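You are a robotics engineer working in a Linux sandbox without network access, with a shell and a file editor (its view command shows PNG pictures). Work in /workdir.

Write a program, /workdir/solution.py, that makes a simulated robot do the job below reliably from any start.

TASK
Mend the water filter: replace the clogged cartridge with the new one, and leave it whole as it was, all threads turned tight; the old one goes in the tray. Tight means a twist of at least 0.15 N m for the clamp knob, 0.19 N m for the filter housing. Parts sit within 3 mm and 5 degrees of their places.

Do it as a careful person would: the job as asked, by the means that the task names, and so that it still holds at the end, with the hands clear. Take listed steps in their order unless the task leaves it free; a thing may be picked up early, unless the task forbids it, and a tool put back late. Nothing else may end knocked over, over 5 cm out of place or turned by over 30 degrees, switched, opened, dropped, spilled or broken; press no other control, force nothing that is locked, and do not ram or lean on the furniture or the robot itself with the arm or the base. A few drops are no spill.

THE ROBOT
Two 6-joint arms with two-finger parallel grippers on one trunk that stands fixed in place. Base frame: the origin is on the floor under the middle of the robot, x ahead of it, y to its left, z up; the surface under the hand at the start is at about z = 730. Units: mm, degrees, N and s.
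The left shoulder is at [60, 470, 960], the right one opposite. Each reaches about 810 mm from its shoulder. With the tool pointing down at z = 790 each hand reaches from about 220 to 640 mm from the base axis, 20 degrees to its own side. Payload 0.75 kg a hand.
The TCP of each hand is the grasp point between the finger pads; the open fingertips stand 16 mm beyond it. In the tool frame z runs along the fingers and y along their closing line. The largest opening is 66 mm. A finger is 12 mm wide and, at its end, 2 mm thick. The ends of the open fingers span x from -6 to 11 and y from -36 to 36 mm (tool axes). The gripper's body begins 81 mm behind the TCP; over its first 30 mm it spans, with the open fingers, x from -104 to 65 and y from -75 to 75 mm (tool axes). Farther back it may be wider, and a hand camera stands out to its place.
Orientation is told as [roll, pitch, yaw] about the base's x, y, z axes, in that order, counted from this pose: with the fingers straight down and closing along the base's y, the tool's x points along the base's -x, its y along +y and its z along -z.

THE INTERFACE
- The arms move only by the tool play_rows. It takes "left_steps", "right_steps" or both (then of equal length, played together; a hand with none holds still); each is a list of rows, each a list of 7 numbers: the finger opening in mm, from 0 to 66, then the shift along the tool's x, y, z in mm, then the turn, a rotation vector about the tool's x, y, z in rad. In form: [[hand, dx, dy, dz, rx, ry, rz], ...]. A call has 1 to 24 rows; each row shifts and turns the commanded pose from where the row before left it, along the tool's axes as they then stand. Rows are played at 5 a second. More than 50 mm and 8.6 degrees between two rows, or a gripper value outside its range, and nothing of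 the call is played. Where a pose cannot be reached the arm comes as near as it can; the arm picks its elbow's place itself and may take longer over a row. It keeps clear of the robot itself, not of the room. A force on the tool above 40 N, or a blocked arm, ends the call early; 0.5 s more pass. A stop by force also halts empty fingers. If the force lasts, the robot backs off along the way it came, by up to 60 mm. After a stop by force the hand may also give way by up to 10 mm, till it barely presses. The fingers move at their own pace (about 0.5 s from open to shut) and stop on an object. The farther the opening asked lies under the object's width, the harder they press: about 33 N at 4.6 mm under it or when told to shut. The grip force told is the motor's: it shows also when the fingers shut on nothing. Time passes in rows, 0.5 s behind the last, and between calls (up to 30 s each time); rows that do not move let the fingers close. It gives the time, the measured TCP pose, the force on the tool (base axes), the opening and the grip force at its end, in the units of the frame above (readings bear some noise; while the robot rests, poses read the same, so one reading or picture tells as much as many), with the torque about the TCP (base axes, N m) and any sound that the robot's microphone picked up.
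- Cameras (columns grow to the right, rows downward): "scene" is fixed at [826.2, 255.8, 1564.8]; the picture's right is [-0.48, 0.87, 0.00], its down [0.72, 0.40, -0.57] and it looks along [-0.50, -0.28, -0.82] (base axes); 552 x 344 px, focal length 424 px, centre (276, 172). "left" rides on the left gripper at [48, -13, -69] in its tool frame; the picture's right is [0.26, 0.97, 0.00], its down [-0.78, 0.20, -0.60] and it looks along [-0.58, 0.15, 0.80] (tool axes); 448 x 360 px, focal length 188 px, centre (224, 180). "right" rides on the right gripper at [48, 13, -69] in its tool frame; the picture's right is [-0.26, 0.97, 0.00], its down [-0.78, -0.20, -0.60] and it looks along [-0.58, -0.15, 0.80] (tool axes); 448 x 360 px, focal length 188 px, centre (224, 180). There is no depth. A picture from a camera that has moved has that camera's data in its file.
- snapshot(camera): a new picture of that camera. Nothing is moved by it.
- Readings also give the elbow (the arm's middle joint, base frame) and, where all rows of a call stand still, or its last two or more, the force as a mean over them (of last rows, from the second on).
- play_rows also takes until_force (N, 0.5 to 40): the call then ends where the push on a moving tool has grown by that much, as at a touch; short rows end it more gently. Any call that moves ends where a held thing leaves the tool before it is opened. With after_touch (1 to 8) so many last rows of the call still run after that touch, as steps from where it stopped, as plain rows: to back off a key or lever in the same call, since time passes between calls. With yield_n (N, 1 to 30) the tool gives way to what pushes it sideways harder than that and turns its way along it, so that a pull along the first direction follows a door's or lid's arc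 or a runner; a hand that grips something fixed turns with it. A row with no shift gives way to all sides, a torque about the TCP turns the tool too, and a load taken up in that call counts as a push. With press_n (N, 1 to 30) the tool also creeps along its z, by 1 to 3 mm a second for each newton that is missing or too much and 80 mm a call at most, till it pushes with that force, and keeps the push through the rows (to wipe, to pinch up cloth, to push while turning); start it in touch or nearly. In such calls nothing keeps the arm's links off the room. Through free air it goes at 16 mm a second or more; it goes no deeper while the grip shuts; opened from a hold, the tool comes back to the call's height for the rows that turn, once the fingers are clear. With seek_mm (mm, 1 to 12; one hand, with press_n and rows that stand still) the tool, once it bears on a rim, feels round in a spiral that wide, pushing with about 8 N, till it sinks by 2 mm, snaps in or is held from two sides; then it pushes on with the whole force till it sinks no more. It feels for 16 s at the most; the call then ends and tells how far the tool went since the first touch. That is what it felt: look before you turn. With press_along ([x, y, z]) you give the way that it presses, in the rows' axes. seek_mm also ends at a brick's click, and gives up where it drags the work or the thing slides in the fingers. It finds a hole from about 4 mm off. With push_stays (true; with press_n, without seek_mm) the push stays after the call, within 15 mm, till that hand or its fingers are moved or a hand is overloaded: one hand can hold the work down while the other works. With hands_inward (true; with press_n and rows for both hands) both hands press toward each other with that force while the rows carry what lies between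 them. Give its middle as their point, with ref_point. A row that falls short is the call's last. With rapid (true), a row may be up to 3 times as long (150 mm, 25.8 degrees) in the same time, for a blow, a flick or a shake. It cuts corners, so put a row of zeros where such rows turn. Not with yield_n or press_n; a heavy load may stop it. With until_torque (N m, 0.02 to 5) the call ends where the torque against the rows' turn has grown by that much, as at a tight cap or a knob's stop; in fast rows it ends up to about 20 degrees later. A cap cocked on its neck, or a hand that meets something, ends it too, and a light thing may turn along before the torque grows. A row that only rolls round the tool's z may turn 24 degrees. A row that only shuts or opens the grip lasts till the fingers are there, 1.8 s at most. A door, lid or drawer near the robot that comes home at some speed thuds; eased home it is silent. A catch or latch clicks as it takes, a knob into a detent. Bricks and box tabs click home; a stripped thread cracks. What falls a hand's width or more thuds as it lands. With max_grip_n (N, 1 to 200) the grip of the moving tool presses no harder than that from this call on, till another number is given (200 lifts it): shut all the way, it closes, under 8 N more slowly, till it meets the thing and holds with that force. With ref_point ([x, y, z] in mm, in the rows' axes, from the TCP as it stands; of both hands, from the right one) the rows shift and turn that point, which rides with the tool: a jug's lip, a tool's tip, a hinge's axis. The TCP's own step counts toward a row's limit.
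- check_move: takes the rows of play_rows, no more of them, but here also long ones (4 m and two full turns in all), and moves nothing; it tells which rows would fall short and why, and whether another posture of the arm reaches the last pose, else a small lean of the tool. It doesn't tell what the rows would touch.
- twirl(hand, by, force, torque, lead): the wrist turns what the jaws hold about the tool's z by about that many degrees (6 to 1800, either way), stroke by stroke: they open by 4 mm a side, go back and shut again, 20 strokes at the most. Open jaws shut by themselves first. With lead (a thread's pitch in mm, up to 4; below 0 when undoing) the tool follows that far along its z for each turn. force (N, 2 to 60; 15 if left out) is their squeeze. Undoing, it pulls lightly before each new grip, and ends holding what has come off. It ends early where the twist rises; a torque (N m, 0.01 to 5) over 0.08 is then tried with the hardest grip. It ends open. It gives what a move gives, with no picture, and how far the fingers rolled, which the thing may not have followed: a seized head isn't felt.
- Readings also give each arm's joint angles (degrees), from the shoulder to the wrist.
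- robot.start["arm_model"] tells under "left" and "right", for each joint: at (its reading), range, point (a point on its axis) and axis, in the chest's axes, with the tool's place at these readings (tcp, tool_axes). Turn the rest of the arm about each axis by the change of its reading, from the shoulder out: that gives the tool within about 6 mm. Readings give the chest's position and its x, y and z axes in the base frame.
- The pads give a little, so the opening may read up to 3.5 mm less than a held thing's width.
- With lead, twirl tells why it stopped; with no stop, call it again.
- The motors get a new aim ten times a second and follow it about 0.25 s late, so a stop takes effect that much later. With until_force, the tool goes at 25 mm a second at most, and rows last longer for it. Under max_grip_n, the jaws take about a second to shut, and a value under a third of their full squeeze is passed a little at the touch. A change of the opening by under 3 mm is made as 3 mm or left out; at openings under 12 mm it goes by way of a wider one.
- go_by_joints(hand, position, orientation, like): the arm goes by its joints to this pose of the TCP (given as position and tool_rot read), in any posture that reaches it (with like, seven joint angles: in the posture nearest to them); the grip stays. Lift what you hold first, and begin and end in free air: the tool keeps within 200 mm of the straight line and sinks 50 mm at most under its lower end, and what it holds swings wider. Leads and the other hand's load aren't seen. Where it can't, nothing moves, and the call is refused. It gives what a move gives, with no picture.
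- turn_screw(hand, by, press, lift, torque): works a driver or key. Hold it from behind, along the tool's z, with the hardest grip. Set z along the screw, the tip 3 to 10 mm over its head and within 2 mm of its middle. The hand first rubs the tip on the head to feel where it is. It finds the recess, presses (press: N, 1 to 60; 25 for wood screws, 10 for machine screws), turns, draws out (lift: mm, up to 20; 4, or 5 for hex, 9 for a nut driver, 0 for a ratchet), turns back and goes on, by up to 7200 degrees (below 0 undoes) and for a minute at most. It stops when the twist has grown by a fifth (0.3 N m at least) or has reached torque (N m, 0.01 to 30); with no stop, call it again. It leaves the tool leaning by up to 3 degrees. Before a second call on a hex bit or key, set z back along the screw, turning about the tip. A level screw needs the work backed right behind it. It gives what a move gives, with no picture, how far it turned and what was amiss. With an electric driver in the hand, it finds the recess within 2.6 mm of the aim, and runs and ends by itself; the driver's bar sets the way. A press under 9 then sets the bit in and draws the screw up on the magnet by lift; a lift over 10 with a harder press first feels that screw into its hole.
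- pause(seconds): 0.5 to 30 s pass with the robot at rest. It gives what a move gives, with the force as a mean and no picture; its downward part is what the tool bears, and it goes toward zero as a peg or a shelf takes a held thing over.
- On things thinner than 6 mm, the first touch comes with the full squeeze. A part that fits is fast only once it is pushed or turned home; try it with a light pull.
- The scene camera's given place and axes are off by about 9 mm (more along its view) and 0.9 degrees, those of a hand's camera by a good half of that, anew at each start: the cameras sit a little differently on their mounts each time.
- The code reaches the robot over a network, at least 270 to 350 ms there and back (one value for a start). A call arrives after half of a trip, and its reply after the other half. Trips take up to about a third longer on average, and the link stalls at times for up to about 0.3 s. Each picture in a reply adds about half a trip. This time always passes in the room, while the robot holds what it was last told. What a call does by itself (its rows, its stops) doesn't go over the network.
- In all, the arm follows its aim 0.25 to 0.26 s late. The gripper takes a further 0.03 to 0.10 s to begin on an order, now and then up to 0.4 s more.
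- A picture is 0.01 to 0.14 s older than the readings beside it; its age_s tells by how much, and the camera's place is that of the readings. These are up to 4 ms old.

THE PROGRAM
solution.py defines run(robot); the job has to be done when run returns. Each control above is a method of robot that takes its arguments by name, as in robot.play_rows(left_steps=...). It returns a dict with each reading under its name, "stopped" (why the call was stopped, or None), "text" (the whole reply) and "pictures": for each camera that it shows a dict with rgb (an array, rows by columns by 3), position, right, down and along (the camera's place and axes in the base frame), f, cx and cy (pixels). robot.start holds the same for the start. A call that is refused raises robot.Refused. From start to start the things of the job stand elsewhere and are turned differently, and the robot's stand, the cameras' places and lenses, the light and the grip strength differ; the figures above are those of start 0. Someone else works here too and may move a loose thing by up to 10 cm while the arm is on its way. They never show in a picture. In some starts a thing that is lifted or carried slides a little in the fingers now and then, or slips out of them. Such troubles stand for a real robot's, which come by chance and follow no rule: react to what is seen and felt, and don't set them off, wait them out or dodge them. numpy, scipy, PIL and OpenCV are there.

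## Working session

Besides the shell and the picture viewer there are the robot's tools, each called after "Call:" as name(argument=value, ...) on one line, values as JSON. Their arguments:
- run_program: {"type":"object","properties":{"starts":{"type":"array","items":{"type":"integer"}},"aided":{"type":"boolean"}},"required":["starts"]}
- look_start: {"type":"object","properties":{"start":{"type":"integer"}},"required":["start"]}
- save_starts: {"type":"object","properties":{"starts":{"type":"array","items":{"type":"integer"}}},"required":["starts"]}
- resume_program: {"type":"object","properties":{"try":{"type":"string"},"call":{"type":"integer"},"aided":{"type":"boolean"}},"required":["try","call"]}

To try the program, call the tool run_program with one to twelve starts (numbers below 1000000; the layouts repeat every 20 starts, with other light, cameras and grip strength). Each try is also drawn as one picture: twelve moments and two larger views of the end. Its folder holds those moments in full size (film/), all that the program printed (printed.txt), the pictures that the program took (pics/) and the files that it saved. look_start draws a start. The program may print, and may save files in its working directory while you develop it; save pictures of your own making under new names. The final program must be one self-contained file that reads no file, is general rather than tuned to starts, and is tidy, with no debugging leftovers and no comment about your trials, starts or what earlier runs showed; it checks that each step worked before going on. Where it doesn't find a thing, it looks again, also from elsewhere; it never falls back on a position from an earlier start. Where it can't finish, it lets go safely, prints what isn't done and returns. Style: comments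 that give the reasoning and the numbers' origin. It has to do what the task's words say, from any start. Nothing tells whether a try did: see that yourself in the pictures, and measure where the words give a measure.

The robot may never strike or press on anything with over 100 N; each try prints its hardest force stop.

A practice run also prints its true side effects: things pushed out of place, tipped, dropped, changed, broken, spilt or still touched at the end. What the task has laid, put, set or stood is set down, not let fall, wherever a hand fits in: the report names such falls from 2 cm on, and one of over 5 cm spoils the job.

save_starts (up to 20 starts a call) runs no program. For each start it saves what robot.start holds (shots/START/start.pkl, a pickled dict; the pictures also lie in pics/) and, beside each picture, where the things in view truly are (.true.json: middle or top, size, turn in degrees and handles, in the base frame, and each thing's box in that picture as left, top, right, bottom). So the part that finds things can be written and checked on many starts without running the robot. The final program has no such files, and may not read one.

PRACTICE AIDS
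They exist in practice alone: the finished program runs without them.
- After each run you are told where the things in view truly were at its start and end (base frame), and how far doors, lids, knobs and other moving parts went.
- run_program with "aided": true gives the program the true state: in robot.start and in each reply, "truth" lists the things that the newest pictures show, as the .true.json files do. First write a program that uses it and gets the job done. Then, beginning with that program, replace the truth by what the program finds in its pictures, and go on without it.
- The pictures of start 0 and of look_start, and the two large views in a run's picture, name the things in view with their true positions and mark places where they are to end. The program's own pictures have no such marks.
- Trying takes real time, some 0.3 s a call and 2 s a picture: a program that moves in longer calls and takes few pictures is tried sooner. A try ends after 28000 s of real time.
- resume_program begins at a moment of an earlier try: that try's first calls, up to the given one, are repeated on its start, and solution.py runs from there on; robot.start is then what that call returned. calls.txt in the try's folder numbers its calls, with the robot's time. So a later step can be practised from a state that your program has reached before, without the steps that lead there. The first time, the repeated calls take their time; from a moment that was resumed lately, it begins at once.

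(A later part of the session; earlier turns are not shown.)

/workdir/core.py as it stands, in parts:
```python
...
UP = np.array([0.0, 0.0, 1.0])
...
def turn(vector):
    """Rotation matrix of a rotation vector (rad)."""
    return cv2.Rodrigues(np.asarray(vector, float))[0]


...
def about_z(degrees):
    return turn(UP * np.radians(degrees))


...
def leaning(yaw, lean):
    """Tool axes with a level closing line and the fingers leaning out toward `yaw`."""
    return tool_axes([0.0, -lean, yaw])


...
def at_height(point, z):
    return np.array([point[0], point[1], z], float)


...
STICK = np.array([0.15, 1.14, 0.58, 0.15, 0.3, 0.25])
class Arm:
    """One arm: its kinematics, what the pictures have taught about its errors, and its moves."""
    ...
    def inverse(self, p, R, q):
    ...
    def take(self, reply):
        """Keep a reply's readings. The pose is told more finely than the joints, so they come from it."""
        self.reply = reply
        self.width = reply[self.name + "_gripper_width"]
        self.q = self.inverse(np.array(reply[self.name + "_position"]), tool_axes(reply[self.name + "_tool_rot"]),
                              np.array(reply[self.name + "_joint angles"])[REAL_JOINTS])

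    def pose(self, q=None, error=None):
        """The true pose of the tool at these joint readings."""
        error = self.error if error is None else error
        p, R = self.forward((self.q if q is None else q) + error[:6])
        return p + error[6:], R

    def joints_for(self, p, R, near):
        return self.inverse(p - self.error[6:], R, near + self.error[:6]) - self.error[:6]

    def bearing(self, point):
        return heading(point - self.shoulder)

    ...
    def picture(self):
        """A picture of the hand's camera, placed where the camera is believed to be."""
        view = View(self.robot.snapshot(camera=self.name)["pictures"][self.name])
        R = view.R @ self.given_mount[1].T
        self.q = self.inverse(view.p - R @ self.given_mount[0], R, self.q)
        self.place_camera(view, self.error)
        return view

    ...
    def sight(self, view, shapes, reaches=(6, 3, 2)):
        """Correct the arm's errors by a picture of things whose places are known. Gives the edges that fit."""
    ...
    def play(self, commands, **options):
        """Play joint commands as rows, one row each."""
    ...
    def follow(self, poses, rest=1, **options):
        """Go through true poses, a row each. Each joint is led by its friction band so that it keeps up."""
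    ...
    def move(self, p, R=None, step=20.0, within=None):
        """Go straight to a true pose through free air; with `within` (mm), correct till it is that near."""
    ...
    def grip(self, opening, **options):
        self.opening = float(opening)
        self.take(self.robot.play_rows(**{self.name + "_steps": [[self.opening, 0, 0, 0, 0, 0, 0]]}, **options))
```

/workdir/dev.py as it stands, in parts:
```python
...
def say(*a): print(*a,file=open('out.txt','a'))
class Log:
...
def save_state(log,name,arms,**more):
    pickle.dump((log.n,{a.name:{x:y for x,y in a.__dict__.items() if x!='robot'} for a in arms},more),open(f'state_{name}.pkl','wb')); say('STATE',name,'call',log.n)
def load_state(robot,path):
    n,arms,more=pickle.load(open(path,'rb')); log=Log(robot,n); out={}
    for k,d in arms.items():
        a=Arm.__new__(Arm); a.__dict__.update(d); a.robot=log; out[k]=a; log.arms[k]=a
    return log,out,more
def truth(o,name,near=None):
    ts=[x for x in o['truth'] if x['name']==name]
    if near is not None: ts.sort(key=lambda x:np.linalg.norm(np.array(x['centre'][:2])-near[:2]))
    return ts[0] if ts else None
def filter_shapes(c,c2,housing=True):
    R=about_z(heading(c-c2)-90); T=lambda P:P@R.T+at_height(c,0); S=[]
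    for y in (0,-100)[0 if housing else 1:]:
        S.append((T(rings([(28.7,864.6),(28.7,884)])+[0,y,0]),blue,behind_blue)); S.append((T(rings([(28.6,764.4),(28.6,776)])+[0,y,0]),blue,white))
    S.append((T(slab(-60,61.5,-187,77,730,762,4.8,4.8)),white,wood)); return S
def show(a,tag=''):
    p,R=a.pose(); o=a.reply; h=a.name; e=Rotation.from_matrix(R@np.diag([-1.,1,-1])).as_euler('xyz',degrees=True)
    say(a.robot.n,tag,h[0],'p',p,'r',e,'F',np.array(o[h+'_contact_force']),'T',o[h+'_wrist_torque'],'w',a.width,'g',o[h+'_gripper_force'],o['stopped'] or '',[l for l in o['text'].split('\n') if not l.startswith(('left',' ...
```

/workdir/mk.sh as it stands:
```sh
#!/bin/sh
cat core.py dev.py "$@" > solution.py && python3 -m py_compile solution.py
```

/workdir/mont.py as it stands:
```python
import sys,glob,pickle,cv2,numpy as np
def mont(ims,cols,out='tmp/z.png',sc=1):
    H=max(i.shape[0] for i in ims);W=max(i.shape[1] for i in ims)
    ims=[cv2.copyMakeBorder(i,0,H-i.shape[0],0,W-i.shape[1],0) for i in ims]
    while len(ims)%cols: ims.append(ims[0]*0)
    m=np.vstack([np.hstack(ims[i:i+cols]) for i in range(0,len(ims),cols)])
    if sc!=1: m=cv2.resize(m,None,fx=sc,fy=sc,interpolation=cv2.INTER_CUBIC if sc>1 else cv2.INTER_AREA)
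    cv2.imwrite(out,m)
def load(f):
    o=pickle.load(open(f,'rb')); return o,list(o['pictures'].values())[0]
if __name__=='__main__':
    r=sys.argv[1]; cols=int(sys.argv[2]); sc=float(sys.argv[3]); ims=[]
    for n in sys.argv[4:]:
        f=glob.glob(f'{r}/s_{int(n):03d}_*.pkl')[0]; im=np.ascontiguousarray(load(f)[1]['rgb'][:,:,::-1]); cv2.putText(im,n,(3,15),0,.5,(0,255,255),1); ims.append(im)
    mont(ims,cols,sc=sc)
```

```bash
cd /workdir
cat > e5.py <<'E'
def roll(a,deg,step=20.,**opt):
    n=int(np.ceil(abs(deg)/step))
    for i in range(0,n,23):
        k=min(23,n-i); rows=[[a.opening,0,0,0,0,0,-np.radians(deg/n)]]*k+[[a.opening,0,0,0,0,0,0]]
        a.take(a.robot.play_rows(**{a.name+'_steps':rows},**opt)); p,R=a.command; a.command=p,R@turn([0,0,-np.radians(deg/n*k)])
def bear(a,dz):
    p,R=a.pose(); q=a.joints_for(p+UP*dz,R,a.q); d=q-a.q; a.way=np.where(abs(d)>.01*abs(dz),np.sign(d),0)
    a.play([q+a.sag+STICK*a.way]*2)
def run(robot):
    log,A,m=load_state(robot,'/workdir/runs/004_start5/state_a.pkl'); r=A['right']; l=A['left']; c=m['c']; c2=m['c2']; b=r.bearing(c); u=about_z(b)@[1,0,0]
    z=876
    for k in range(4):
        roll(r,-120 if k==0 else -240); r.move(at_height(c,z),leaning(b-120,0),within=1); show(r,'at')
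        r.grip(0); bear(r,3); show(r,'bear'); roll(r,240); show(r,'rolled'); z+=8/3
        say(truth(log.snapshot(camera='scene'),'filter housing',c))
        if k<3: r.grip(66)
    r.picture(); roll(r,-0.1)
    p,R=r.pose(); r.move(p+UP*12,R,step=4); show(r,'up'); r.picture()
    roll(r,-120); r.move(at_height(c,p[2]+20),leaning(b,0),step=5);  show(r,'up'); r.picture()
    r.move(at_height(c,996),leaning(b,0),step=8); show(r,'up'); r.picture(); say(truth(log.snapshot(camera='scene'),'filter housing',c))
    s=np.array([340,-250,0]); bs=r.bearing(s)
    r.move(at_height(s,996),leaning(bs,0)); r.move(at_height(s,860),leaning(bs,0)); r.picture(); show(r)
    for zz in (850,845,840,836): r.move(at_height(s,zz),leaning(bs,0),step=4) if zz>844 else r.follow([(at_height(s,zz),leaning(bs,0))]*2); show(r,f'down{zz}')
    r.grip(66); r.picture(); r.move(at_height(s,950),leaning(bs,0)); r.picture()
    S=filter_shapes(c,c2,False)
    r.move(at_height(c-40*u,950),leaning(b,0)); say(r.sight(r.picture(),S))
    r.move(at_height(c,895),leaning(b,0),within=1); say(r.sight(r.picture(),S))
    save_state(log,'b',[l,r],c=c,c2=c2,s=s)
    r.move(at_height(c-70*u,980),leaning(b,0))
    l.move(at_height(c+[-40,60,0],890),leaning(-55,45)); l.picture(); log.snapshot(camera='scene')
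E
./mk.sh e5.py
```

```text
(no output)
```

Call:
resume_program(try="runs/004_start5", call=21, aided=true)

```text
start 5: the program ran to its end; ended at 139 s after 69 calls; force stops 0; side effects: none; picture: runs/006_start5/film.png
truly, at the start (base frame, mm): water filter base middle [483.0, -227.0, 828.0], turned -92.0 degrees; new cartridge middle [475.0, 20.0, 774.0], turned -90.0 degrees; seal plate middle [486.0, -150.0, 844.0], turned -92.0 degrees; carbon block middle [482.0, -250.0, 800.0], turned -92.0 degrees; seal plate middle [482.0, -250.0, 844.0], turned -92.0 degrees; filter housing middle [486.0, -150.0, 824.0], turned -92.0 degrees; filter housing middle [482.0, -250.0, 824.0], turned -92.0 degrees; clogged cartridge middle [486.0, -150.0, 800.0], turned -92.0 degrees; filter scrap top [498.0, 185.0, 734.0], turned -89.0 degrees; cartridge board middle [475.0, 20.0, 734.0], turned -90.0 degrees; tray middle [498.0, 185.0, 746.0], turned -89.0 degrees
truly, at the end (base frame, mm): water filter base middle [482.0, -227.0, 828.0], turned -91.0 degrees; new cartridge middle [475.0, 20.0, 774.0], turned -90.0 degrees; seal plate middle [484.0, -150.0, 844.0], turned -91.0 degrees; carbon block middle [482.0, -250.0, 800.0], turned -91.0 degrees; seal plate middle [482.0, -250.0, 844.0], turned -91.0 degrees; clamp knob middle [484.0, -150.0, 861.0], turned -91.0 degrees; filter housing middle [341.0, -250.0, 790.0], turned 24.0 degrees; clamp knob middle [482.0, -250.0, 861.0], turned -91.0 degrees; filter housing middle [482.0, -250.0, 824.0], turned -91.0 degrees; clogged cartridge middle [484.0, -150.0, 800.0], turned -91.0 degrees; filter scrap top [498.0, 185.0, 734.0], turned -89.0 degrees; cartridge board middle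 [475.0, 20.0, 734.0], turned -90.0 degrees; tray middle [498.0, 185.0, 746.0], turned -89.0 degrees
```

```bash
cd /workdir; R=$(ls -d runs/* | tail -1); cut -c1-170 $R/out.txt; ls $R | grep s_ | tr '\n' ' '
```

```text
27 at r p [ 486.7 -149.3  877.9] r [ -0.1   0.1 -83.1] F [ 3.4  3.6 -1.7] T [-0.12, 0.12, -0.01] w 66.0 g 0.1  
29 bear r p [ 484.9 -149.4  878.8] r [ -0.5  -0.1 -82.8] F [-1.9  0.  -6.6] T [0.19, -0.39, 0.05] w 55.5 g 29.1  
30 rolled r p [ 486.1 -151.1  882. ] r [  0.5  -0.1 156.8] F [ 1.8  1.6 -5.9] T [-0.33, -0.09, -0.05] w 55.0 g 28.6  
{'name': 'filter housing', 'centre': [485.0, -150.0, 827.0], 'size': [58.0, 58.0, 120.0], 'yaw': 144.0, 'tilt': 0, 'foot_top_z': [767.0, 887.0]}
34 at r p [ 485.9 -150.6  878.4] r [  0.   -0.1 -82.9] F [9.5 6.4 0.9] T [-0.07, 0.15, 0.02] w 66.0 g 0.0  
36 bear r p [ 484.9 -150.6  878.5] r [  0.1  -0.1 -82.9] F [ -2.2  -1.2 -13.4] T [0.16, -0.28, -0.01] w 55.0 g 29.8  
37 rolled r p [ 484.4 -150.9  881.5] r [  0.3  -0.  156.7] F [ 4.3  3.3 -4. ] T [0.44, -0.16, -0.05] w 55.0 g 29.4  
{'name': 'filter housing', 'centre': [484.0, -150.0, 830.0], 'size': [58.0, 58.0, 120.0], 'yaw': 23.0, 'tilt': 0, 'foot_top_z': [770.0, 890.0]}
42 at r p [ 485.8 -150.2  880.5] r [ -0.2   0.2 -83.2] F [9.7 6.5 0.5] T [-0.14, 0.13, 0.02] w 66.0 g 0.0  
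44 bear r p [ 483.9 -150.1  880.4] r [ -0.3   0.1 -83.2] F [ -1.7  -1.5 -12.5] T [0.23, -0.51, -0.06] w 55.0 g 29.9  
45 rolled r p [ 485.1 -151.3  883.4] r [  0.3  -0.  156.3] F [-2.1 -2.7 -9.1] T [0.37, -0.42, -0.03] w 55.0 g 30.4  
{'name': 'filter housing', 'centre': [484.0, -150.0, 832.0], 'size': [58.0, 58.0, 120.0], 'yaw': -99.0, 'tilt': 0, 'foot_top_z': [772.0, 892.0]}
53 at r p [ 485.2 -150.2  879.8] r [ -0.3   0.  -83.4] F [10.   7.9 -0.8] T [-0.17, 0.15, 0.0] w 66.0 g 0.1  
55 bear r p [ 483.6 -150.2  879.7] r [ -0.2   0.1 -83.4] F [-1.2 -0.5 -9.5] T [0.16, -0.21, -0.02] w 55.0 g 29.4  
56 rolled r p [ 484.9 -150.9  883.4] r [ -0.    0.1 156.7] F [ 9.9  7.8 -1.3] T [-0.21, 0.13, 0.0] w 55.0 g 30.1  
{'name': 'filter housing', 'centre': [485.0, -150.0, 836.0], 'size': [58.0, 58.0, 120.0], 'yaw': 141.0, 'tilt': 0, 'foot_top_z': [776.0, 896.0]}
60 up r p [ 484.6 -151.   893.4] r [  0.1  -0.  156.7] F [ 0.5 -0.4 -4.8] T [0.12, -0.11, -0.01] w 55.0 g 30.3  
63 up r p [ 487.3 -149.1  905.3] r [-0.  -0.2 37. ] F [-10.9  -7.8  -2.7] T [0.11, -0.15, -0.02] w 55.0 g 30.2  
65 up r p [ 486.  -150.5  997. ] r [-0.1  0.1 36.9] F [-10.9  -8.4  -5.5] T [0.09, -0.16, 0.04] w 55.0 g 29.9  
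{'name': 'filter housing', 'centre': [486.0, -150.0, 945.0], 'size': [58.0, 58.0, 120.0], 'yaw': 22.0, 'tilt': 1, 'foot_top_z': [884.0, 1006.0]}
70  r p [ 338.1 -249.5  858.1] r [-0.2  0.3 38. ] F [0.9 0.3 2.9] T [-0.15, 0.18, -0.01] w 55.0 g 29.8  
71 down850 r p [ 339.5 -250.7  849.3] r [-0.1  0.1 38.7] F [0.  0.5 1.7] T [-0.13, 0.09, 0.0] w 55.0 g 29.5  
72 down845 r p [ 340.7 -251.2  844.4] r [ 0.2  0.2 38. ] F [-1.5  0.4  2.1] T [-0.12, 0.12, 0.03] w 55.0 g 29.7  
73 down840 r p [ 341.1 -250.1  842.6] r [-0.3 -0.1 38.4] F [ 1.6 -2.3 16.2] T [0.0, 0.5, 0.04] w 55.0 g 30.1  
74 down836 r p [ 342.2 -249.3  842.7] r [-0.4 -0.5 38.5] F [-2.8 -3.2 23.7] T [-0.2, 0.42, 0.03] w 55.0 g 29.6  
299
219
STATE b call 86
s_031_scene.pkl s_038_scene.pkl s_046_scene.pkl s_057_scene.pkl s_058_right.pkl s_061_right.pkl s_064_right.pkl s_066_right.pkl s_067_scene.pkl s_070_right.pkl s_076_right.pkl s_078_right.pkl s_080_right.pkl s_086_right.pkl s_089_left.pkl s_090_scene.pkl 
```

```bash
cd /workdir
python3 mont.py runs/006_start5 3 1.2 58 66 70 80 86 89
```

```text
(no output)
```

View /workdir/tmp/z.png

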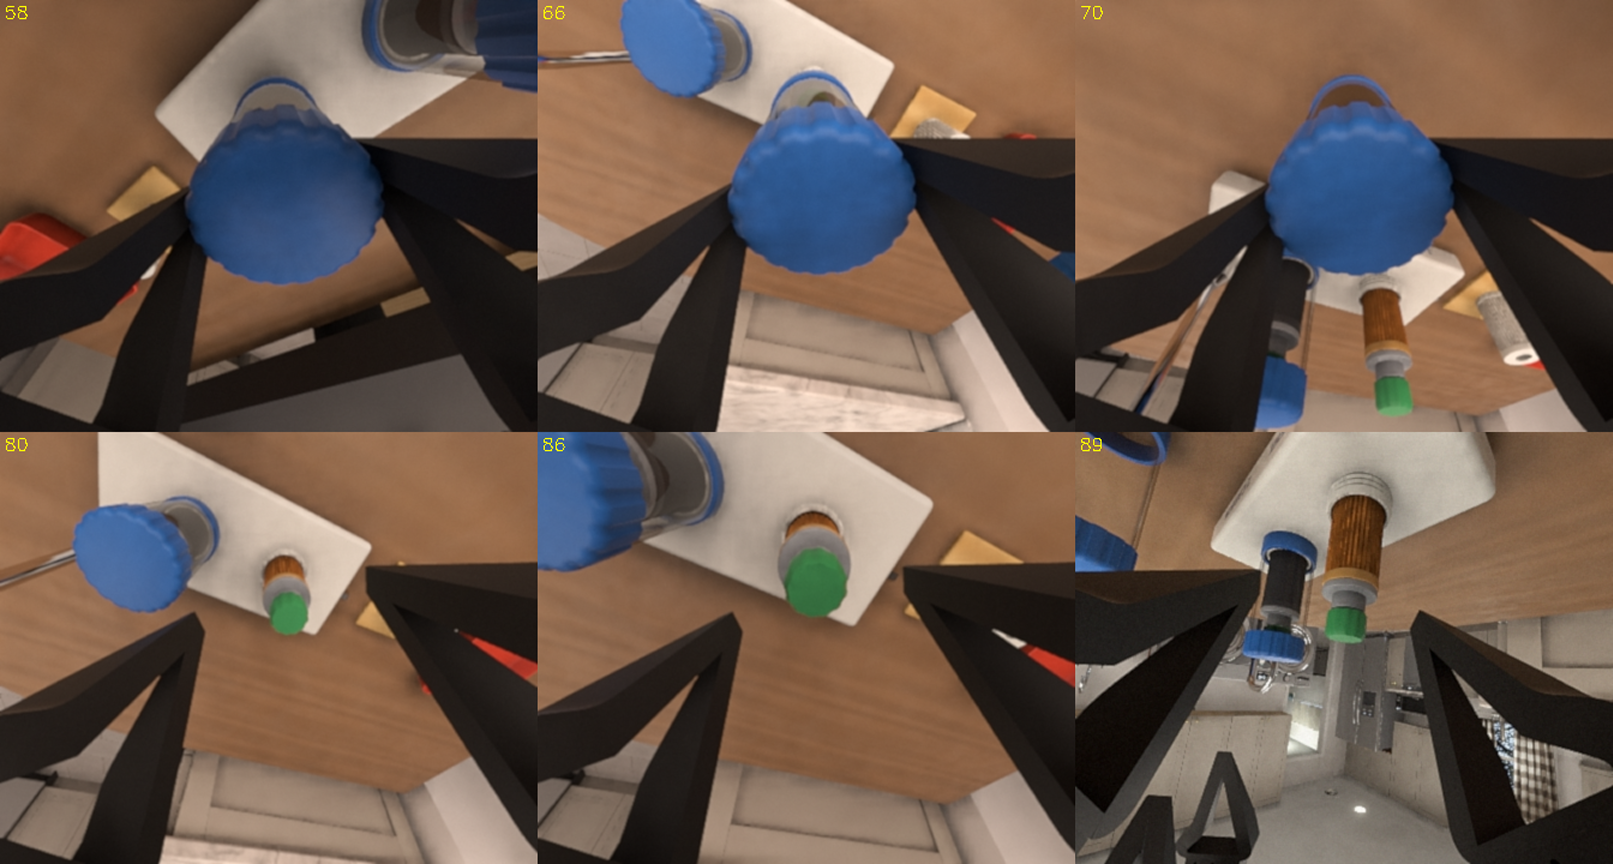

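```bash
cd /workdir; head -9 e5.py > e_common.py; cat > e6.py <<'E'
def T(log,name,c):
    t=truth(log.snapshot(camera='right'),name,c); say('   ',name,t and (t['centre'],t['yaw'],t['tilt'],t['foot_top_z'])); return t
def setdown(r,s,z):
    R=leaning(r.bearing(s),0); p=r.pose()[0]
    r.move(at_height(s,p[2]),R); r.move(at_height(s,z+12),R,within=1.5); r.picture()
    for zz in (6,3,0,-2): r.follow([(at_height(s,z+zz),R)]*2); show(r,f'down{zz}')
    r.grip(min(66,r.width+20)); r.move(at_height(s,z+25),R,step=8); r.picture(); r.move(at_height(s,930),R); r.grip(66)
def run(robot):
    log,A,m=load_state(robot,'/workdir/runs/006_start5/state_b.pkl'); r=A['right']; l=A['left']; c=m['c']; c2=m['c2']; b=r.bearing(c); u=about_z(b)@[1,0,0]
    S=filter_shapes(c,c2,False); z=870; r.grip(42); l.move(at_height(c+[-60,110,0],900),leaning(-55,45))
    for k in range(9):
        roll(r,-120 if k==0 else -240); r.move(at_height(c,z),leaning(b-120,0),within=1); show(r,'at')
        r.grip(0); bear(r,2.5); show(r,'bear'); roll(r,240); show(r,'rolled')
        t=T(log,'clamp knob',c); z=t['foot_top_z'][1]-1
        bear(r,4); show(r,'test'); t=T(log,'clamp knob',c)
        if t['foot_top_z'][1]-1>z+1.5: break
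        r.grip(42)
    p,R=r.pose(); r.move(p+UP*12,R,step=4); roll(r,-120); r.picture(); l.picture()
    r.move(at_height(c,920),leaning(b,0),step=8); T(log,'clamp knob',c); l.picture()
    sk=np.array([330,-160,0]); setdown(r,sk,730+18)
    r.move(at_height(c,895),leaning(b,0),within=1); say(r.sight(r.picture(),S)); r.grip(42)
    r.move(at_height(c,880),leaning(b,0),within=1); r.move(at_height(c,857),leaning(b,0),step=6,within=1); r.picture(); r.grip(0); show(r,'plate'); r.picture()
    r.move(at_height(c,900),leaning(b,0),step=4); show(r); T(log,'seal plate',c); l.picture(); r.move(at_height(c,925),leaning(b,0))
    sp=np.array([330,-90,0]); setdown(r,sp,730+21)
    r.move(at_height(c,885),leaning(b,0),within=1); say(r.sight(r.picture(),S)); l.picture()
    r.move(at_height(c,832),leaning(b,0),step=6,within=1); r.picture(); r.grip(0,max_grip_n=15); show(r,'cart')
    for zz in (836,840,846,860): r.follow([(at_height(c,zz),leaning(b,0))]*2); show(r,f'up{zz}')
    r.move(at_height(c,945),leaning(b,0),step=6); T(log,'clogged cartridge',c); l.picture()
    so=np.array([340,-10,0]); l.move([300,300,1000],leaning(0,0)); setdown(r,so,730+68)
    r.move(at_height(c,895),leaning(b,0),within=1); say(r.sight(r.picture(),S))
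    save_state(log,'c',[l,r],c=c,c2=c2,s=m['s'],sk=sk,sp=sp,so=so)
    r.move(at_height(c-45*u,850),leaning(b-20,0)); say(r.sight(r.picture(),S))
E
./mk.sh e_common.py e6.py
```

```text
Sorry: IndentationError: expected an indented block after function definition on line 450 (solution.py, line 451)
```

Call:
resume_program(try="runs/006_start5", call=86, aided=true)

```text
start 5: the program crashed; ended at 131 s after 0 calls; force stops 0; side effects: none; picture: runs/007_start5/film.png
truly, at the start (base frame, mm): water filter base middle [483.0, -227.0, 828.0], turned -92.0 degrees; new cartridge middle [475.0, 20.0, 774.0], turned -90.0 degrees; seal plate middle [486.0, -150.0, 844.0], turned -92.0 degrees; carbon block middle [482.0, -250.0, 800.0], turned -92.0 degrees; seal plate middle [482.0, -250.0, 844.0], turned -92.0 degrees; filter housing middle [486.0, -150.0, 824.0], turned -92.0 degrees; filter housing middle [482.0, -250.0, 824.0], turned -92.0 degrees; clogged cartridge middle [486.0, -150.0, 800.0], turned -92.0 degrees; filter scrap top [498.0, 185.0, 734.0], turned -89.0 degrees; cartridge board middle [475.0, 20.0, 734.0], turned -90.0 degrees; tray middle [498.0, 185.0, 746.0], turned -89.0 degrees
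truly, at the end (base frame, mm): water filter base middle [482.0, -227.0, 828.0], turned -91.0 degrees; new cartridge middle [475.0, 20.0, 774.0], turned -90.0 degrees; seal plate middle [484.0, -150.0, 844.0], turned -91.0 degrees; carbon block middle [482.0, -250.0, 800.0], turned -91.0 degrees; seal plate middle [482.0, -250.0, 844.0], turned -91.0 degrees; clamp knob middle [484.0, -150.0, 861.0], turned -91.0 degrees; filter housing middle [342.0, -248.0, 790.0], turned 23.0 degrees; filter housing middle [482.0, -250.0, 824.0], turned -91.0 degrees; clogged cartridge middle [484.0, -150.0, 800.0], turned -91.0 degrees; filter scrap top [498.0, 185.0, 734.0], turned -89.0 degrees; cartridge board middle [475.0, 20.0, 734.0], turned -90.0 degrees; tray middle [498.0, 185.0, 746.0], turned -89.0 degrees
Traceback (most recent call last):
  File "solution.py", line 451
    def T(log,name,c):
    ^^^
IndentationError: expected an indented block after function definition on line 450
```

```bash
cd /workdir; R=$(ls -d runs/* | tail -1); cut -c1-150 $R/out.txt | sed 's/  */ /g'; ls $R | grep s_ | tr '\n' ' '
```

```text
cut: runs/007_start5/out.txt: No such file or directory
```

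```bash
cd /workdir; head -8 e5.py > e_common.py; ./mk.sh e_common.py e6.py && echo ok
```

```text
ok
```

Call:
resume_program(try="runs/006_start5", call=86, aided=true)

```text
start 5: the program crashed; ended at 352 s after 146 calls; force stops 1, the hardest at 40 N; side effects: filter knob is still touched; picture: runs/008_start5/film.png
truly, at the start (base frame, mm): water filter base middle [483.0, -227.0, 828.0], turned -92.0 degrees; new cartridge middle [475.0, 20.0, 774.0], turned -90.0 degrees; seal plate middle [486.0, -150.0, 844.0], turned -92.0 degrees; carbon block middle [482.0, -250.0, 800.0], turned -92.0 degrees; seal plate middle [482.0, -250.0, 844.0], turned -92.0 degrees; filter housing middle [486.0, -150.0, 824.0], turned -92.0 degrees; filter housing middle [482.0, -250.0, 824.0], turned -92.0 degrees; clogged cartridge middle [486.0, -150.0, 800.0], turned -92.0 degrees; filter scrap top [498.0, 185.0, 734.0], turned -89.0 degrees; cartridge board middle [475.0, 20.0, 734.0], turned -90.0 degrees; tray middle [498.0, 185.0, 746.0], turned -89.0 degrees
truly, at the end (base frame, mm): water filter base middle [440.0, -202.0, 828.0], turned -66.0 degrees; new cartridge middle [475.0, 20.0, 774.0], turned -90.0 degrees; seal plate middle [409.0, -132.0, 844.0], turned -40.0 degrees; carbon block middle [449.0, -223.0, 800.0], turned -66.0 degrees; seal plate middle [449.0, -223.0, 844.0], turned -66.0 degrees; clamp knob middle [408.0, -132.0, 866.0], turned -134.0 degrees; filter housing middle [342.0, -248.0, 790.0], turned 23.0 degrees; clamp knob middle [449.0, -223.0, 861.0], turned -66.0 degrees; filter housing middle [449.0, -223.0, 824.0], turned -66.0 degrees; clogged cartridge middle [409.0, -132.0, 800.0], turned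 -59.0 degrees; filter scrap top [498.0, 185.0, 734.0], turned -89.0 degrees; cartridge board middle [475.0, 20.0, 734.0], turned -90.0 degrees; tray middle [498.0, 185.0, 746.0], turned -89.0 degrees
Traceback (most recent call last):
  File "solution.py", line 473, in run
    sp=np.array([330,-90,0]); setdown(r,sp,730+21)
                              ~~~~~~~^^^^^^^^^^^^^
  File "solution.py", line 454, in setdown
    r.move(at_height(s,p[2]),R); r.move(at_height(s,z+12),R,within=1.5); r.picture()
                                 ~~~~~~^^^^^^^^^^^^^^^^^^^^^^^^^^^^^^^^
  File "solution.py", line 388, in move
    aim = self.follow(self.line(p, R, step))
  File "solution.py", line 372, in follow
    self.play(commands + commands[-1:] * rest, **options)
    ~~~~~~~~~^^^^^^^^^^^^^^^^^^^^^^^^^^^^^^^^^^^^^^^^^^^^
  File "solution.py", line 357, in play
    self.take(self.robot.play_rows(**{self.name + "_steps": rows}, **options))
              ~~~~~~~~~~~~~~~~~~~~^^^^^^^^^^^^^^^^^^^^^^^^^^^^^^^^^^^^^^^^^^^
  File "solution.py", line 410, in call
    o=getattr(s.r,name)(**k); s.n+=1
Refused: row 1 steps farther than a row can; nothing moved
```

```bash
cd /workdir; R=$(ls -d runs/* | tail -1); cut -c1-150 $R/out.txt | sed 's/  */ /g'; ls $R | grep s_ | tr '\n' ' '
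```

```text
91 at r p [ 486.2 -149.1 870.1] r [ -0. 0. -83.1] F [-8.2 -6.2 -0.8] T [0.14, -0.12, -0.02] w 42.0 g 0.1 
93 bear r p [ 485. -148.9 870. ] r [ -0.3 -0.1 -83.2] F [ -0.4 -0.4 -13.9] T [0.22, -0.16, -0.02] w 25.2 g 30.5 
94 rolled r p [ 485.8 -151.6 871.1] r [ 0.5 -0.1 156.3] F [ 5.7 2. -8.8] T [-0.22, 0.08, -0.02] w 25.1 g 29.9 
 clamp knob ([483.0, -150.0, 862.0], 150.0, 0, [853.0, 872.0])
96 test r p [ 485.7 -151.6 871.2] r [ 0.6 -0.1 156.4] F [ 1.5 1.4 -12.8] T [0.17, -0.1, 0.03] w 25.1 g 30.2 
 clamp knob ([483.0, -150.0, 862.0], 151.0, 0, [853.0, 872.0])
104 at r p [ 484. -151.4 866.4] r [ -0.2 -0.1 -83.2] F [3. 2.7 2.3] T [-0.14, 0.12, 0.02] w 42.0 g 0.1 
106 bear r p [ 483. -151.7 867.3] r [ -0.6 -0.3 -83.2] F [ -7.2 -5.8 -17. ] T [0.15, -0.15, 0.02] w 25.9 g 30.1 
107 rolled r p [ 482.8 -150.8 868.3] r [ 0.7 -0.3 156.5] F [ -2.4 -0.4 -16.4] T [0.03, 0.06, -0.06] w 25.9 g 30.4 
 clamp knob ([482.0, -151.0, 863.0], 30.0, 0, [854.0, 873.0])
109 test r p [ 482.2 -151. 868.8] r [ 1. -0.3 156.6] F [ -5.6 -4.1 -17.9] T [0.23, -0.15, 0.03] w 25.9 g 30.2 
 clamp knob ([482.0, -151.0, 864.0], 30.0, 0, [854.0, 873.0])
117 at r p [ 486.3 -148.8 873.7] r [ 0.2 0. -83.2] F [ 8.2 6.2 -0.7] T [0.03, -0.02, -0.01] w 41.9 g 0.0 
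119 bear r p [ 481. -148.7 873.3] r [ -0.4 0. -82.9] F [ -3.5 -2.7 -16.1] T [0.2, -0.26, 0.03] w 24.8 g 29.8 
120 rolled r p [ 482.1 -150.7 874.9] r [ 0.6 -0.3 156.6] F [ -2.7 -2.8 -13.1] T [-0.06, -0.09, -0.04] w 24.8 g 30.1 
 clamp knob ([479.0, -150.0, 863.0], -95.0, 0, [854.0, 873.0])
122 test r p [ 482.1 -150.7 874.9] r [ 0.6 -0.4 156.6] F [ -0.4 0.1 -14.2] T [0.22, -0.19, -0.03] w 24.8 g 29.5 
 clamp knob ([479.0, -150.0, 863.0], -95.0, 0, [854.0, 873.0])
130 at r p [ 484.5 -150.8 870.3] r [ -0.2 -0.2 -83. ] F [ 8.9 7.3 -0.6] T [-0.13, 0.15, -0.02] w 41.7 g 0.1 
132 bear r p [ 480.4 -150.3 869.8] r [ -0.9 -0.2 -82.7] F [ -3.8 -2.8 -11.9] T [0.22, -0.2, 0.02] w 25.9 g 29.8 
133 rolled r p [ 479. -149.7 871.1] r [ 1. -0.7 157.2] F [-3.2 -1.4 -7.4] T [0.1, -0.14, -0.07] w 25.9 g 30.0 
 clamp knob ([478.0, -150.0, 864.0], 142.0, 0, [855.0, 874.0])
135 test r p [ 478.9 -149.7 871.2] r [ 1. -0.7 157.2] F [ -1.3 0.5 -10.2] T [0.11, -0.15, -0.05] w 25.9 g 30.3 
 clamp knob ([478.0, -150.0, 864.0], 143.0, 0, [855.0, 874.0])
141 at r p [ 486.2 -150.1 873.1] r [ -0. 0. -83.1] F [ 8.4 6.3 -1.6] T [0.12, -0.13, 0.02] w 41.9 g 0.0 
143 bear r p [ 479.6 -148.2 873. ] r [ -0.9 0. -83. ] F [ -1.8 -0.7 -13.5] T [0.17, -0.13, 0.03] w 24.8 g 30.3 
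144 rolled r p [ 480.3 -150.3 874.7] r [ 1. -0.7 156.5] F [ -3.2 -4.4 -13.5] T [-0.03, 0.03, -0.04] w 24.8 g 30.0 
 clamp knob ([478.0, -149.0, 865.0], 13.0, 0, [855.0, 874.0])
146 test r p [ 479.7 -150.7 875.1] r [ 1.2 -0.9 156.8] F [ -6.5 -5.6 -15.8] T [0.32, -0.27, 0.0] w 24.8 g 30.0 
 clamp knob ([477.0, -150.0, 865.0], 13.0, 0, [856.0, 875.0])
151 at r p [ 485.5 -149.8 873. ] r [ -0.4 -0.2 -83. ] F [-10.7 -7.1 -0.8] T [0.07, -0.2, 0.05] w 42.0 g 0.5 
153 bear r p [ 480.8 -148.6 872.7] r [ -1.5 -0.5 -83. ] F [ -5.3 -2.7 -16.7] T [0.18, -0.17, 0.04] w 25.9 g 29.8 
154 rolled r p [ 481.4 -149.1 873.8] r [ 1.3 -1. 156.6] F [ -3.1 -0.3 -16.2] T [-0.01, 0.04, -0.05] w 25.9 g 30.2 
 clamp knob ([480.0, -149.0, 865.0], -110.0, 0, [856.0, 875.0])
156 test r p [ 481. -149.6 874.7] r [ 1.7 -1.2 156.6] F [ -8.1 -7.1 -18.5] T [0.32, -0.22, -0.02] w 25.9 g 30.4 
 clamp knob ([479.0, -149.0, 866.0], -110.0, 0, [857.0, 876.0])
164 at r p [ 485.6 -151.2 871.8] r [ -0. -0.2 -83.3] F [10.6 6.7 -1.2] T [-0.1, 0.16, 0.02] w 42.0 g 0.1 
166 bear r p [ 480.2 -149.2 872.4] r [ -0.8 -0.6 -83. ] F [ -7.6 -4.9 -13. ] T [0.2, -0.2, 0.0] w 24.8 g 30.0 
167 rolled r p [ 479.9 -148.6 874.1] r [ 1.1 -0.5 156.9] F [ -4.3 -2.3 -12.5] T [0.04, -0.11, -0.01] w 24.8 g 30.2 
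 clamp knob ([479.0, -148.0, 866.0], 122.0, 0, [857.0, 876.0])
169 test r p [ 479. -149.1 875.1] r [ 1.4 -0.7 156.9] F [ -7.5 -6.3 -17.2] T [0.31, -0.2, -0.04] w 24.8 g 30.5 
 clamp knob ([478.0, -149.0, 867.0], 122.0, 0, [858.0, 877.0])
177 at r p [ 485.8 -149.1 875.2] r [ -0. 0.2 -83.2] F [ 8.8 7.9 -1.2] T [-0.14, 0.14, -0.03] w 41.9 g 0.1 
179 bear r p [ 480.5 -147.5 875.1] r [ -0.6 0.2 -82.8] F [ -3. -1.1 -14.5] T [0.1, 0.07, 0.02] w 25.9 g 29.7 
180 rolled r p [ 481.6 -148.3 876.4] r [ 0.3 -0.5 156.7] F [ 0.9 1. -13.4] T [-0.12, 0.11, -0.02] w 25.9 g 30.0 
 clamp knob ([480.0, -147.0, 867.0], -5.0, 0, [857.0, 876.0])
182 test r p [ 481.2 -149. 877.9] r [ 0.6 -0.6 156.8] F [ -8.4 -7. -17.3] T [0.28, -0.23, -0.01] w 25.9 g 29.7 
 clamp knob ([479.0, -148.0, 868.0], -5.0, 0, [858.0, 878.0])
 clamp knob ([485.0, -145.0, 866.0], -129.0, 0, [857.0, 876.0])
198 down6 r p [ 338.2 -158.3 756.6] r [ 0.1 -1.2 47.4] F [ -2.1 -11.8 14.4] T [2.05, -0.51, -0.63] w 0.0 g 22.1 
199 down3 r p [ 334.7 -162.9 750.2] r [-0.1 -0. 47.6] F [ 3.6 -6.4 12.1] T [2.09, -0.53, -0.67] w 0.0 g 22.5 
200 down0 r p [ 334.6 -162.5 748.4] r [-0. -0.2 47.5] F [ 2.9 -6.7 18.6] T [1.48, -0.2, -0.56] w 0.0 g 21.9 
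201 down-2 r p [ 334.7 -162.5 748.4] r [-0. -0.2 47.5] F [ 1.3 -7.5 23.9] T [1.4, -0.09, -0.53] w 0.0 g 22.3 
0
225 plate r p [ 484. -147. 858.9] r [ 0.2 -0.3 37.4] F [ 7.7 8.4 12.7] T [-0.25, 0.35, -0.02] w 23.1 g 30.3 
227 r p [ 482.7 -157.3 874.3] r [-0.2 3. 36.8] F [ -3.9 -5.1 -23.4] T [0.22, 0.04, 0.03] w 23.1 g 30.5 
 seal plate ([484.0, -155.0, 859.0], -66.0, 5, [849.0, 869.0])
s_095_right.pkl s_097_right.pkl s_108_right.pkl s_110_right.pkl s_121_right.pkl s_123_right.pkl s_134_right.pkl s_136_right.pkl s_145_right.pkl s_147_right.pkl s_155_right.pkl s_157_right.pkl s_168_right.pkl s_170_right.pkl s_181_right.pkl s_183_right.pkl s_186_right.pkl s_187_left.pkl s_189_right.pkl s_190_left.pkl s_197_right.pkl s_204_right.pkl s_212_right.pkl s_224_right.pkl s_226_right.pkl s_228_right.pkl s_229_left.pkl 
```

```bash
cd /workdir
python3 - <<'E'
from mont import *
ims=[]
for n,h in [(97,'right'),(183,'right'),(226,'right'),(187,'left'),(190,'left'),(229,'left')]:
    im=load(f'runs/008_start5/s_{n:03d}_{h}.pkl')[1]['rgb'][0:220,110:340,::-1]
    ims.append(im)
mont(ims,3,sc=2)
E
```

```text
(no output)
```

View /workdir/tmp/z.png

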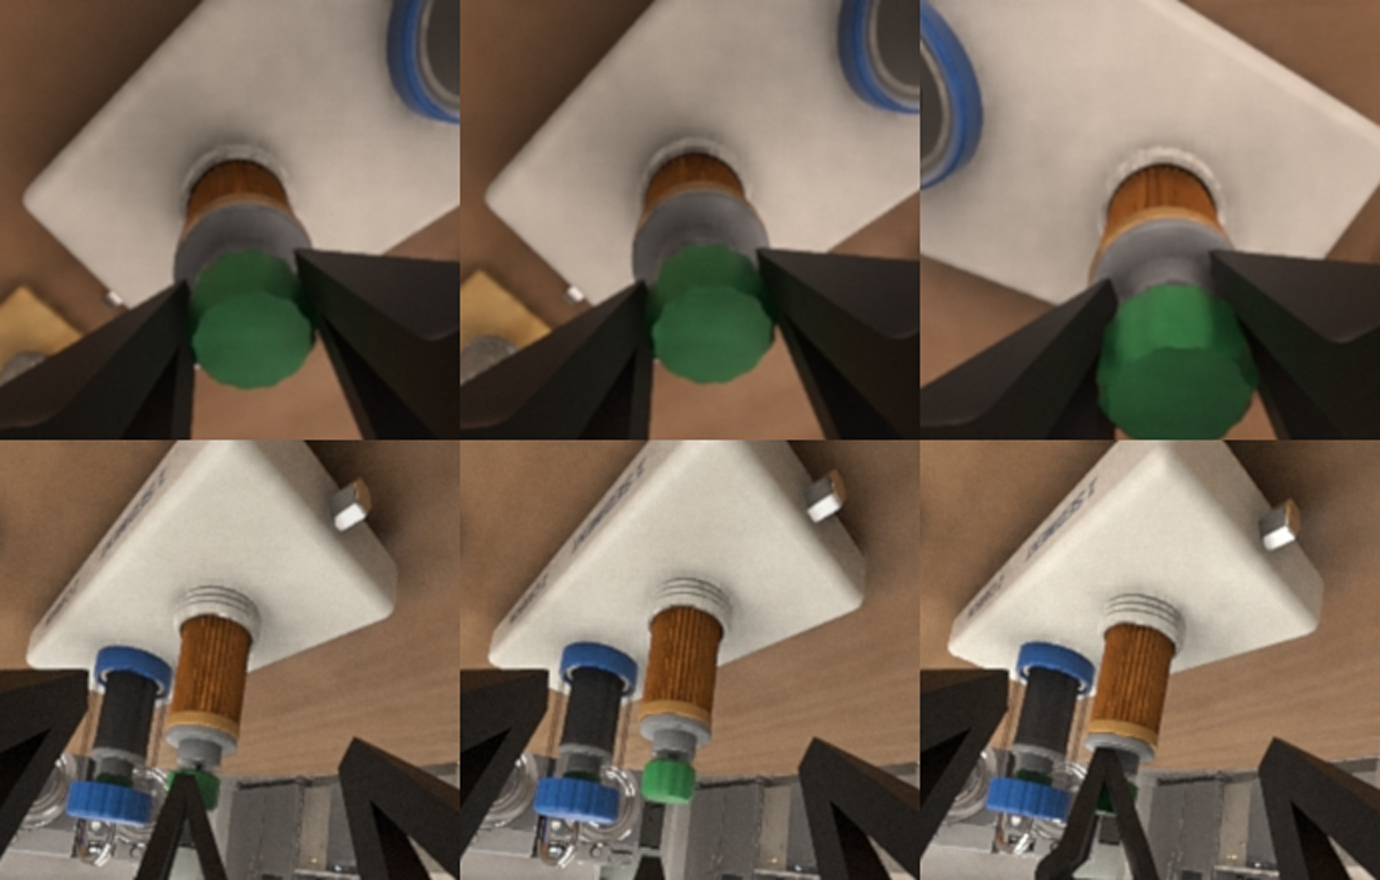

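```bash
cd /workdir; cat > e7.py <<'E'
def T(log,name,c):
    t=truth(log.snapshot(camera='right'),name,c); say('   ',name,t and (t['centre'],t['yaw'],t['tilt'],t['foot_top_z'])); return t
def run(robot):
    log,A,m=load_state(robot,'/workdir/runs/006_start5/state_b.pkl'); r=A['right']; l=A['left']; c=m['c']; c2=m['c2']; b=r.bearing(c); u=about_z(b)@[1,0,0]
    S=filter_shapes(c,c2,False); z=870; r.grip(42); l.move(at_height(c+[-100,160,0],900),leaning(-55,45))
    roll(r,-150); r.move(at_height(c,880),leaning(b-150,0),within=1);  r.move(at_height(c,z),leaning(b-150,0),within=1); show(r,'at')
    r.way=np.zeros(6); r.play([r.q+r.sag]*2); show(r,'neutral')
    r.grip(0); show(r,'grip'); zs=[]
    for k in range(15):
        if k: roll(r,-300); r.grip(0)
        if k>=2: bear(r,.8 if k<5 else 0.3); show(r,'bear')
        roll(r,300); show(r,'rolled')
        t=T(log,'clamp knob',c); zs.append(t['centre'][2]+sum(t['foot_top_z']))
        save_state(log,f'k{k}',[l,r],**m)
        if k>6 and (zs[-1]==zs[-3] or zs[-1]>zs[-2]+5): break
        r.grip(38)
    l.picture()
E
./mk.sh e_common.py e7.py && echo ok
```

```text
ok
```

Call:
resume_program(try="runs/006_start5", call=86, aided=true)

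```text
start 5: the program crashed; ended at 227 s after 50 calls; force stops 0; side effects: none; picture: runs/009_start5/film.png
truly, at the start (base frame, mm): water filter base middle [483.0, -227.0, 828.0], turned -92.0 degrees; new cartridge middle [475.0, 20.0, 774.0], turned -90.0 degrees; seal plate middle [486.0, -150.0, 844.0], turned -92.0 degrees; carbon block middle [482.0, -250.0, 800.0], turned -92.0 degrees; seal plate middle [482.0, -250.0, 844.0], turned -92.0 degrees; filter housing middle [486.0, -150.0, 824.0], turned -92.0 degrees; filter housing middle [482.0, -250.0, 824.0], turned -92.0 degrees; clogged cartridge middle [486.0, -150.0, 800.0], turned -92.0 degrees; filter scrap top [498.0, 185.0, 734.0], turned -89.0 degrees; cartridge board middle [475.0, 20.0, 734.0], turned -90.0 degrees; tray middle [498.0, 185.0, 746.0], turned -89.0 degrees
truly, at the end (base frame, mm): water filter base middle [488.0, -211.0, 828.0], turned -94.0 degrees; new cartridge middle [475.0, 20.0, 774.0], turned -90.0 degrees; seal plate middle [493.0, -134.0, 844.0], turned -94.0 degrees; carbon block middle [487.0, -234.0, 800.0], turned -94.0 degrees; seal plate middle [487.0, -234.0, 844.0], turned -94.0 degrees; clamp knob middle [493.0, -134.0, 865.0], turned -72.0 degrees; filter housing middle [342.0, -248.0, 790.0], turned 23.0 degrees; filter housing middle [487.0, -234.0, 824.0], turned -94.0 degrees; clogged cartridge middle [493.0, -134.0, 800.0], turned -94.0 degrees; filter scrap top [498.0, 185.0, 734.0], turned -89.0 degrees; cartridge board middle [475.0, 20.0, 734.0], turned -90.0 degrees; tray middle [498.0, 185.0, 746.0], turned -89.0 degrees
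Traceback (most recent call last):
  File "solution.py", line 460, in run
    if k>=2: bear(r,.8 if k<5 else 0.3); show(r,'bear')
             ~~~~^^^^^^^^^^^^^^^^^^^^^^
  File "solution.py", line 449, in bear
    a.play([q+a.sag+STICK*a.way]*2)
    ~~~~~~^^^^^^^^^^^^^^^^^^^^^^^^^
  File "solution.py", line 357, in play
    self.take(self.robot.play_rows(**{self.name + "_steps": rows}, **options))
              ~~~~~~~~~~~~~~~~~~~~^^^^^^^^^^^^^^^^^^^^^^^^^^^^^^^^^^^^^^^^^^^
  File "solution.py", line 410, in call
    o=getattr(s.r,name)(**k); s.n+=1
Refused: row 1 steps farther than a row can; nothing moved
```

```bash
cd /workdir; R=$(ls -d runs/* | tail -1); cut -c1-150 $R/out.txt | sed 's/  */ /g; s/ T \[.*, \(.*\)\] w/ Tz \1 w/; s/ g .*//'; ls $R | grep left | tr '\n' ' '
```

```text
99 at r p [ 484.6 -151.3 866.8] r [ 0. -0.1 -113.1] F [ 9.6 8.3 -0.6] Tz -0.01 w 42.0
100 neutral r p [ 484.7 -151.3 866.9] r [ 0. -0.1 -113.1] F [2.1 2.2 0.1] Tz -0.02 w 42.0
101 grip r p [ 484.9 -151.4 867.8] r [ 0. -0.2 -113.1] F [-5.4 -3.1 -0.9] Tz 0.0 w 25.8
102 rolled r p [ 484.7 -151. 868.5] r [ 0.2 -0. -173.1] F [-6.2 -3.7 0.4] Tz -0.04 w 25.8
 clamp knob ([484.0, -150.0, 862.0], -151.0, 0, [853.0, 872.0])
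STATE k0 call 103
107 rolled r p [ 485.1 -151. 869.5] r [ 0.2 0.1 -173.1] F [-1.1 -0.4 3.4] Tz -0.01 w 24.8
 clamp knob ([484.0, -150.0, 863.0], 149.0, 0, [854.0, 873.0])
STATE k1 call 108
112 bear r p [ 485. -150.1 869.3] r [ 0.1 0.1 -112.8] F [ -3.3 -2.9 -14.5] Tz 0.03 w 25.2
113 rolled r p [ 485.5 -150.6 870.8] r [ 0.2 0.1 -173.1] F [ 1.8 1.9 -10.9] Tz -0.06 w 24.8
 clamp knob ([484.0, -150.0, 864.0], 83.0, 0, [854.0, 873.0])
STATE k2 call 114
118 bear r p [ 485.7 -147.1 874.8] r [ 0.3 0.5 -112.4] F [ -6.5 -3.8 -10.1] Tz -0.06 w 25.1
119 rolled r p [ 486.3 -147.7 876.1] r [ -0.2 0.5 -172.6] F [-2.4 -1.4 -7.7] Tz -0.07 w 24.9
 clamp knob ([482.0, -148.0, 865.0], 19.0, 0, [855.0, 874.0])
STATE k3 call 120
124 bear r p [ 484.6 -143.5 880.6] r [ 0.3 0.7 -112. ] F [-5.5 -3. -9.7] Tz -0.02 w 24.8
125 rolled r p [ 484.9 -143.6 882.2] r [ -0.3 0.6 -172.3] F [-1.4 -1.3 -8.3] Tz -0.07 w 24.8
 clamp knob ([479.0, -144.0, 865.0], -125.0, 0, [856.0, 875.0])
STATE k4 call 126
130 bear r p [ 482.2 -138.5 887.2] r [ 0.2 0.8 -111.4] F [ -7.5 -5.1 -15. ] Tz 0.0 w 23.8
131 rolled r p [ 484.9 -138.9 894.7] r [-1.1 -0.8 92.2] F [4. 3.2 0.9] Tz 0.01 w 0.0
 clamp knob ([493.0, -134.0, 865.0], -71.0, 0, [856.0, 875.0])
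STATE k5 call 132
```

```bash
cd /workdir
cat > e8.py <<'E'
def run(robot):
    log=Log(robot); r=Arm(log,'right'); log.arms=dict(right=r)
    r.move([470,-130,960],leaning(40,0)); q0=r.q.copy(); qc=r.inverse(*r.command,r.q); rec=[]
    def go(dq,n=2,tag=''):
        nonlocal qc
        qc=qc+np.array(dq,float); r.play([qc]*n); o=r.reply; rec.append((tag,o['clock'],qc.copy(),r.q.copy(),o['right_contact_force'],o['right_wrist_torque']))
    for j,name,st in ((1,'sh',.3),(2,'el',.2),(4,'wr',.2),(0,'wa',.1),(3,'fr',.2)):
        e=np.eye(6)[j]
        for s,n in ((-1,6),(1,12),(-1,12),(1,6)) if j==1 else ((-1,4),(1,9),(-1,9),(1,4)):
            for k in range(n): go(e*s*st,tag=name)
            if j==1:
                go(e*0,n=15,tag='wait')
                roll(r,100); roll(r,-100); go(e*0,tag='roll'); r.grip(30); r.grip(66); go(e*0,tag='grip')
    pickle.dump(rec,open('rec.pkl','wb'))
E
./mk.sh e_common.py e8.py && echo ok
```

```text
ok
```

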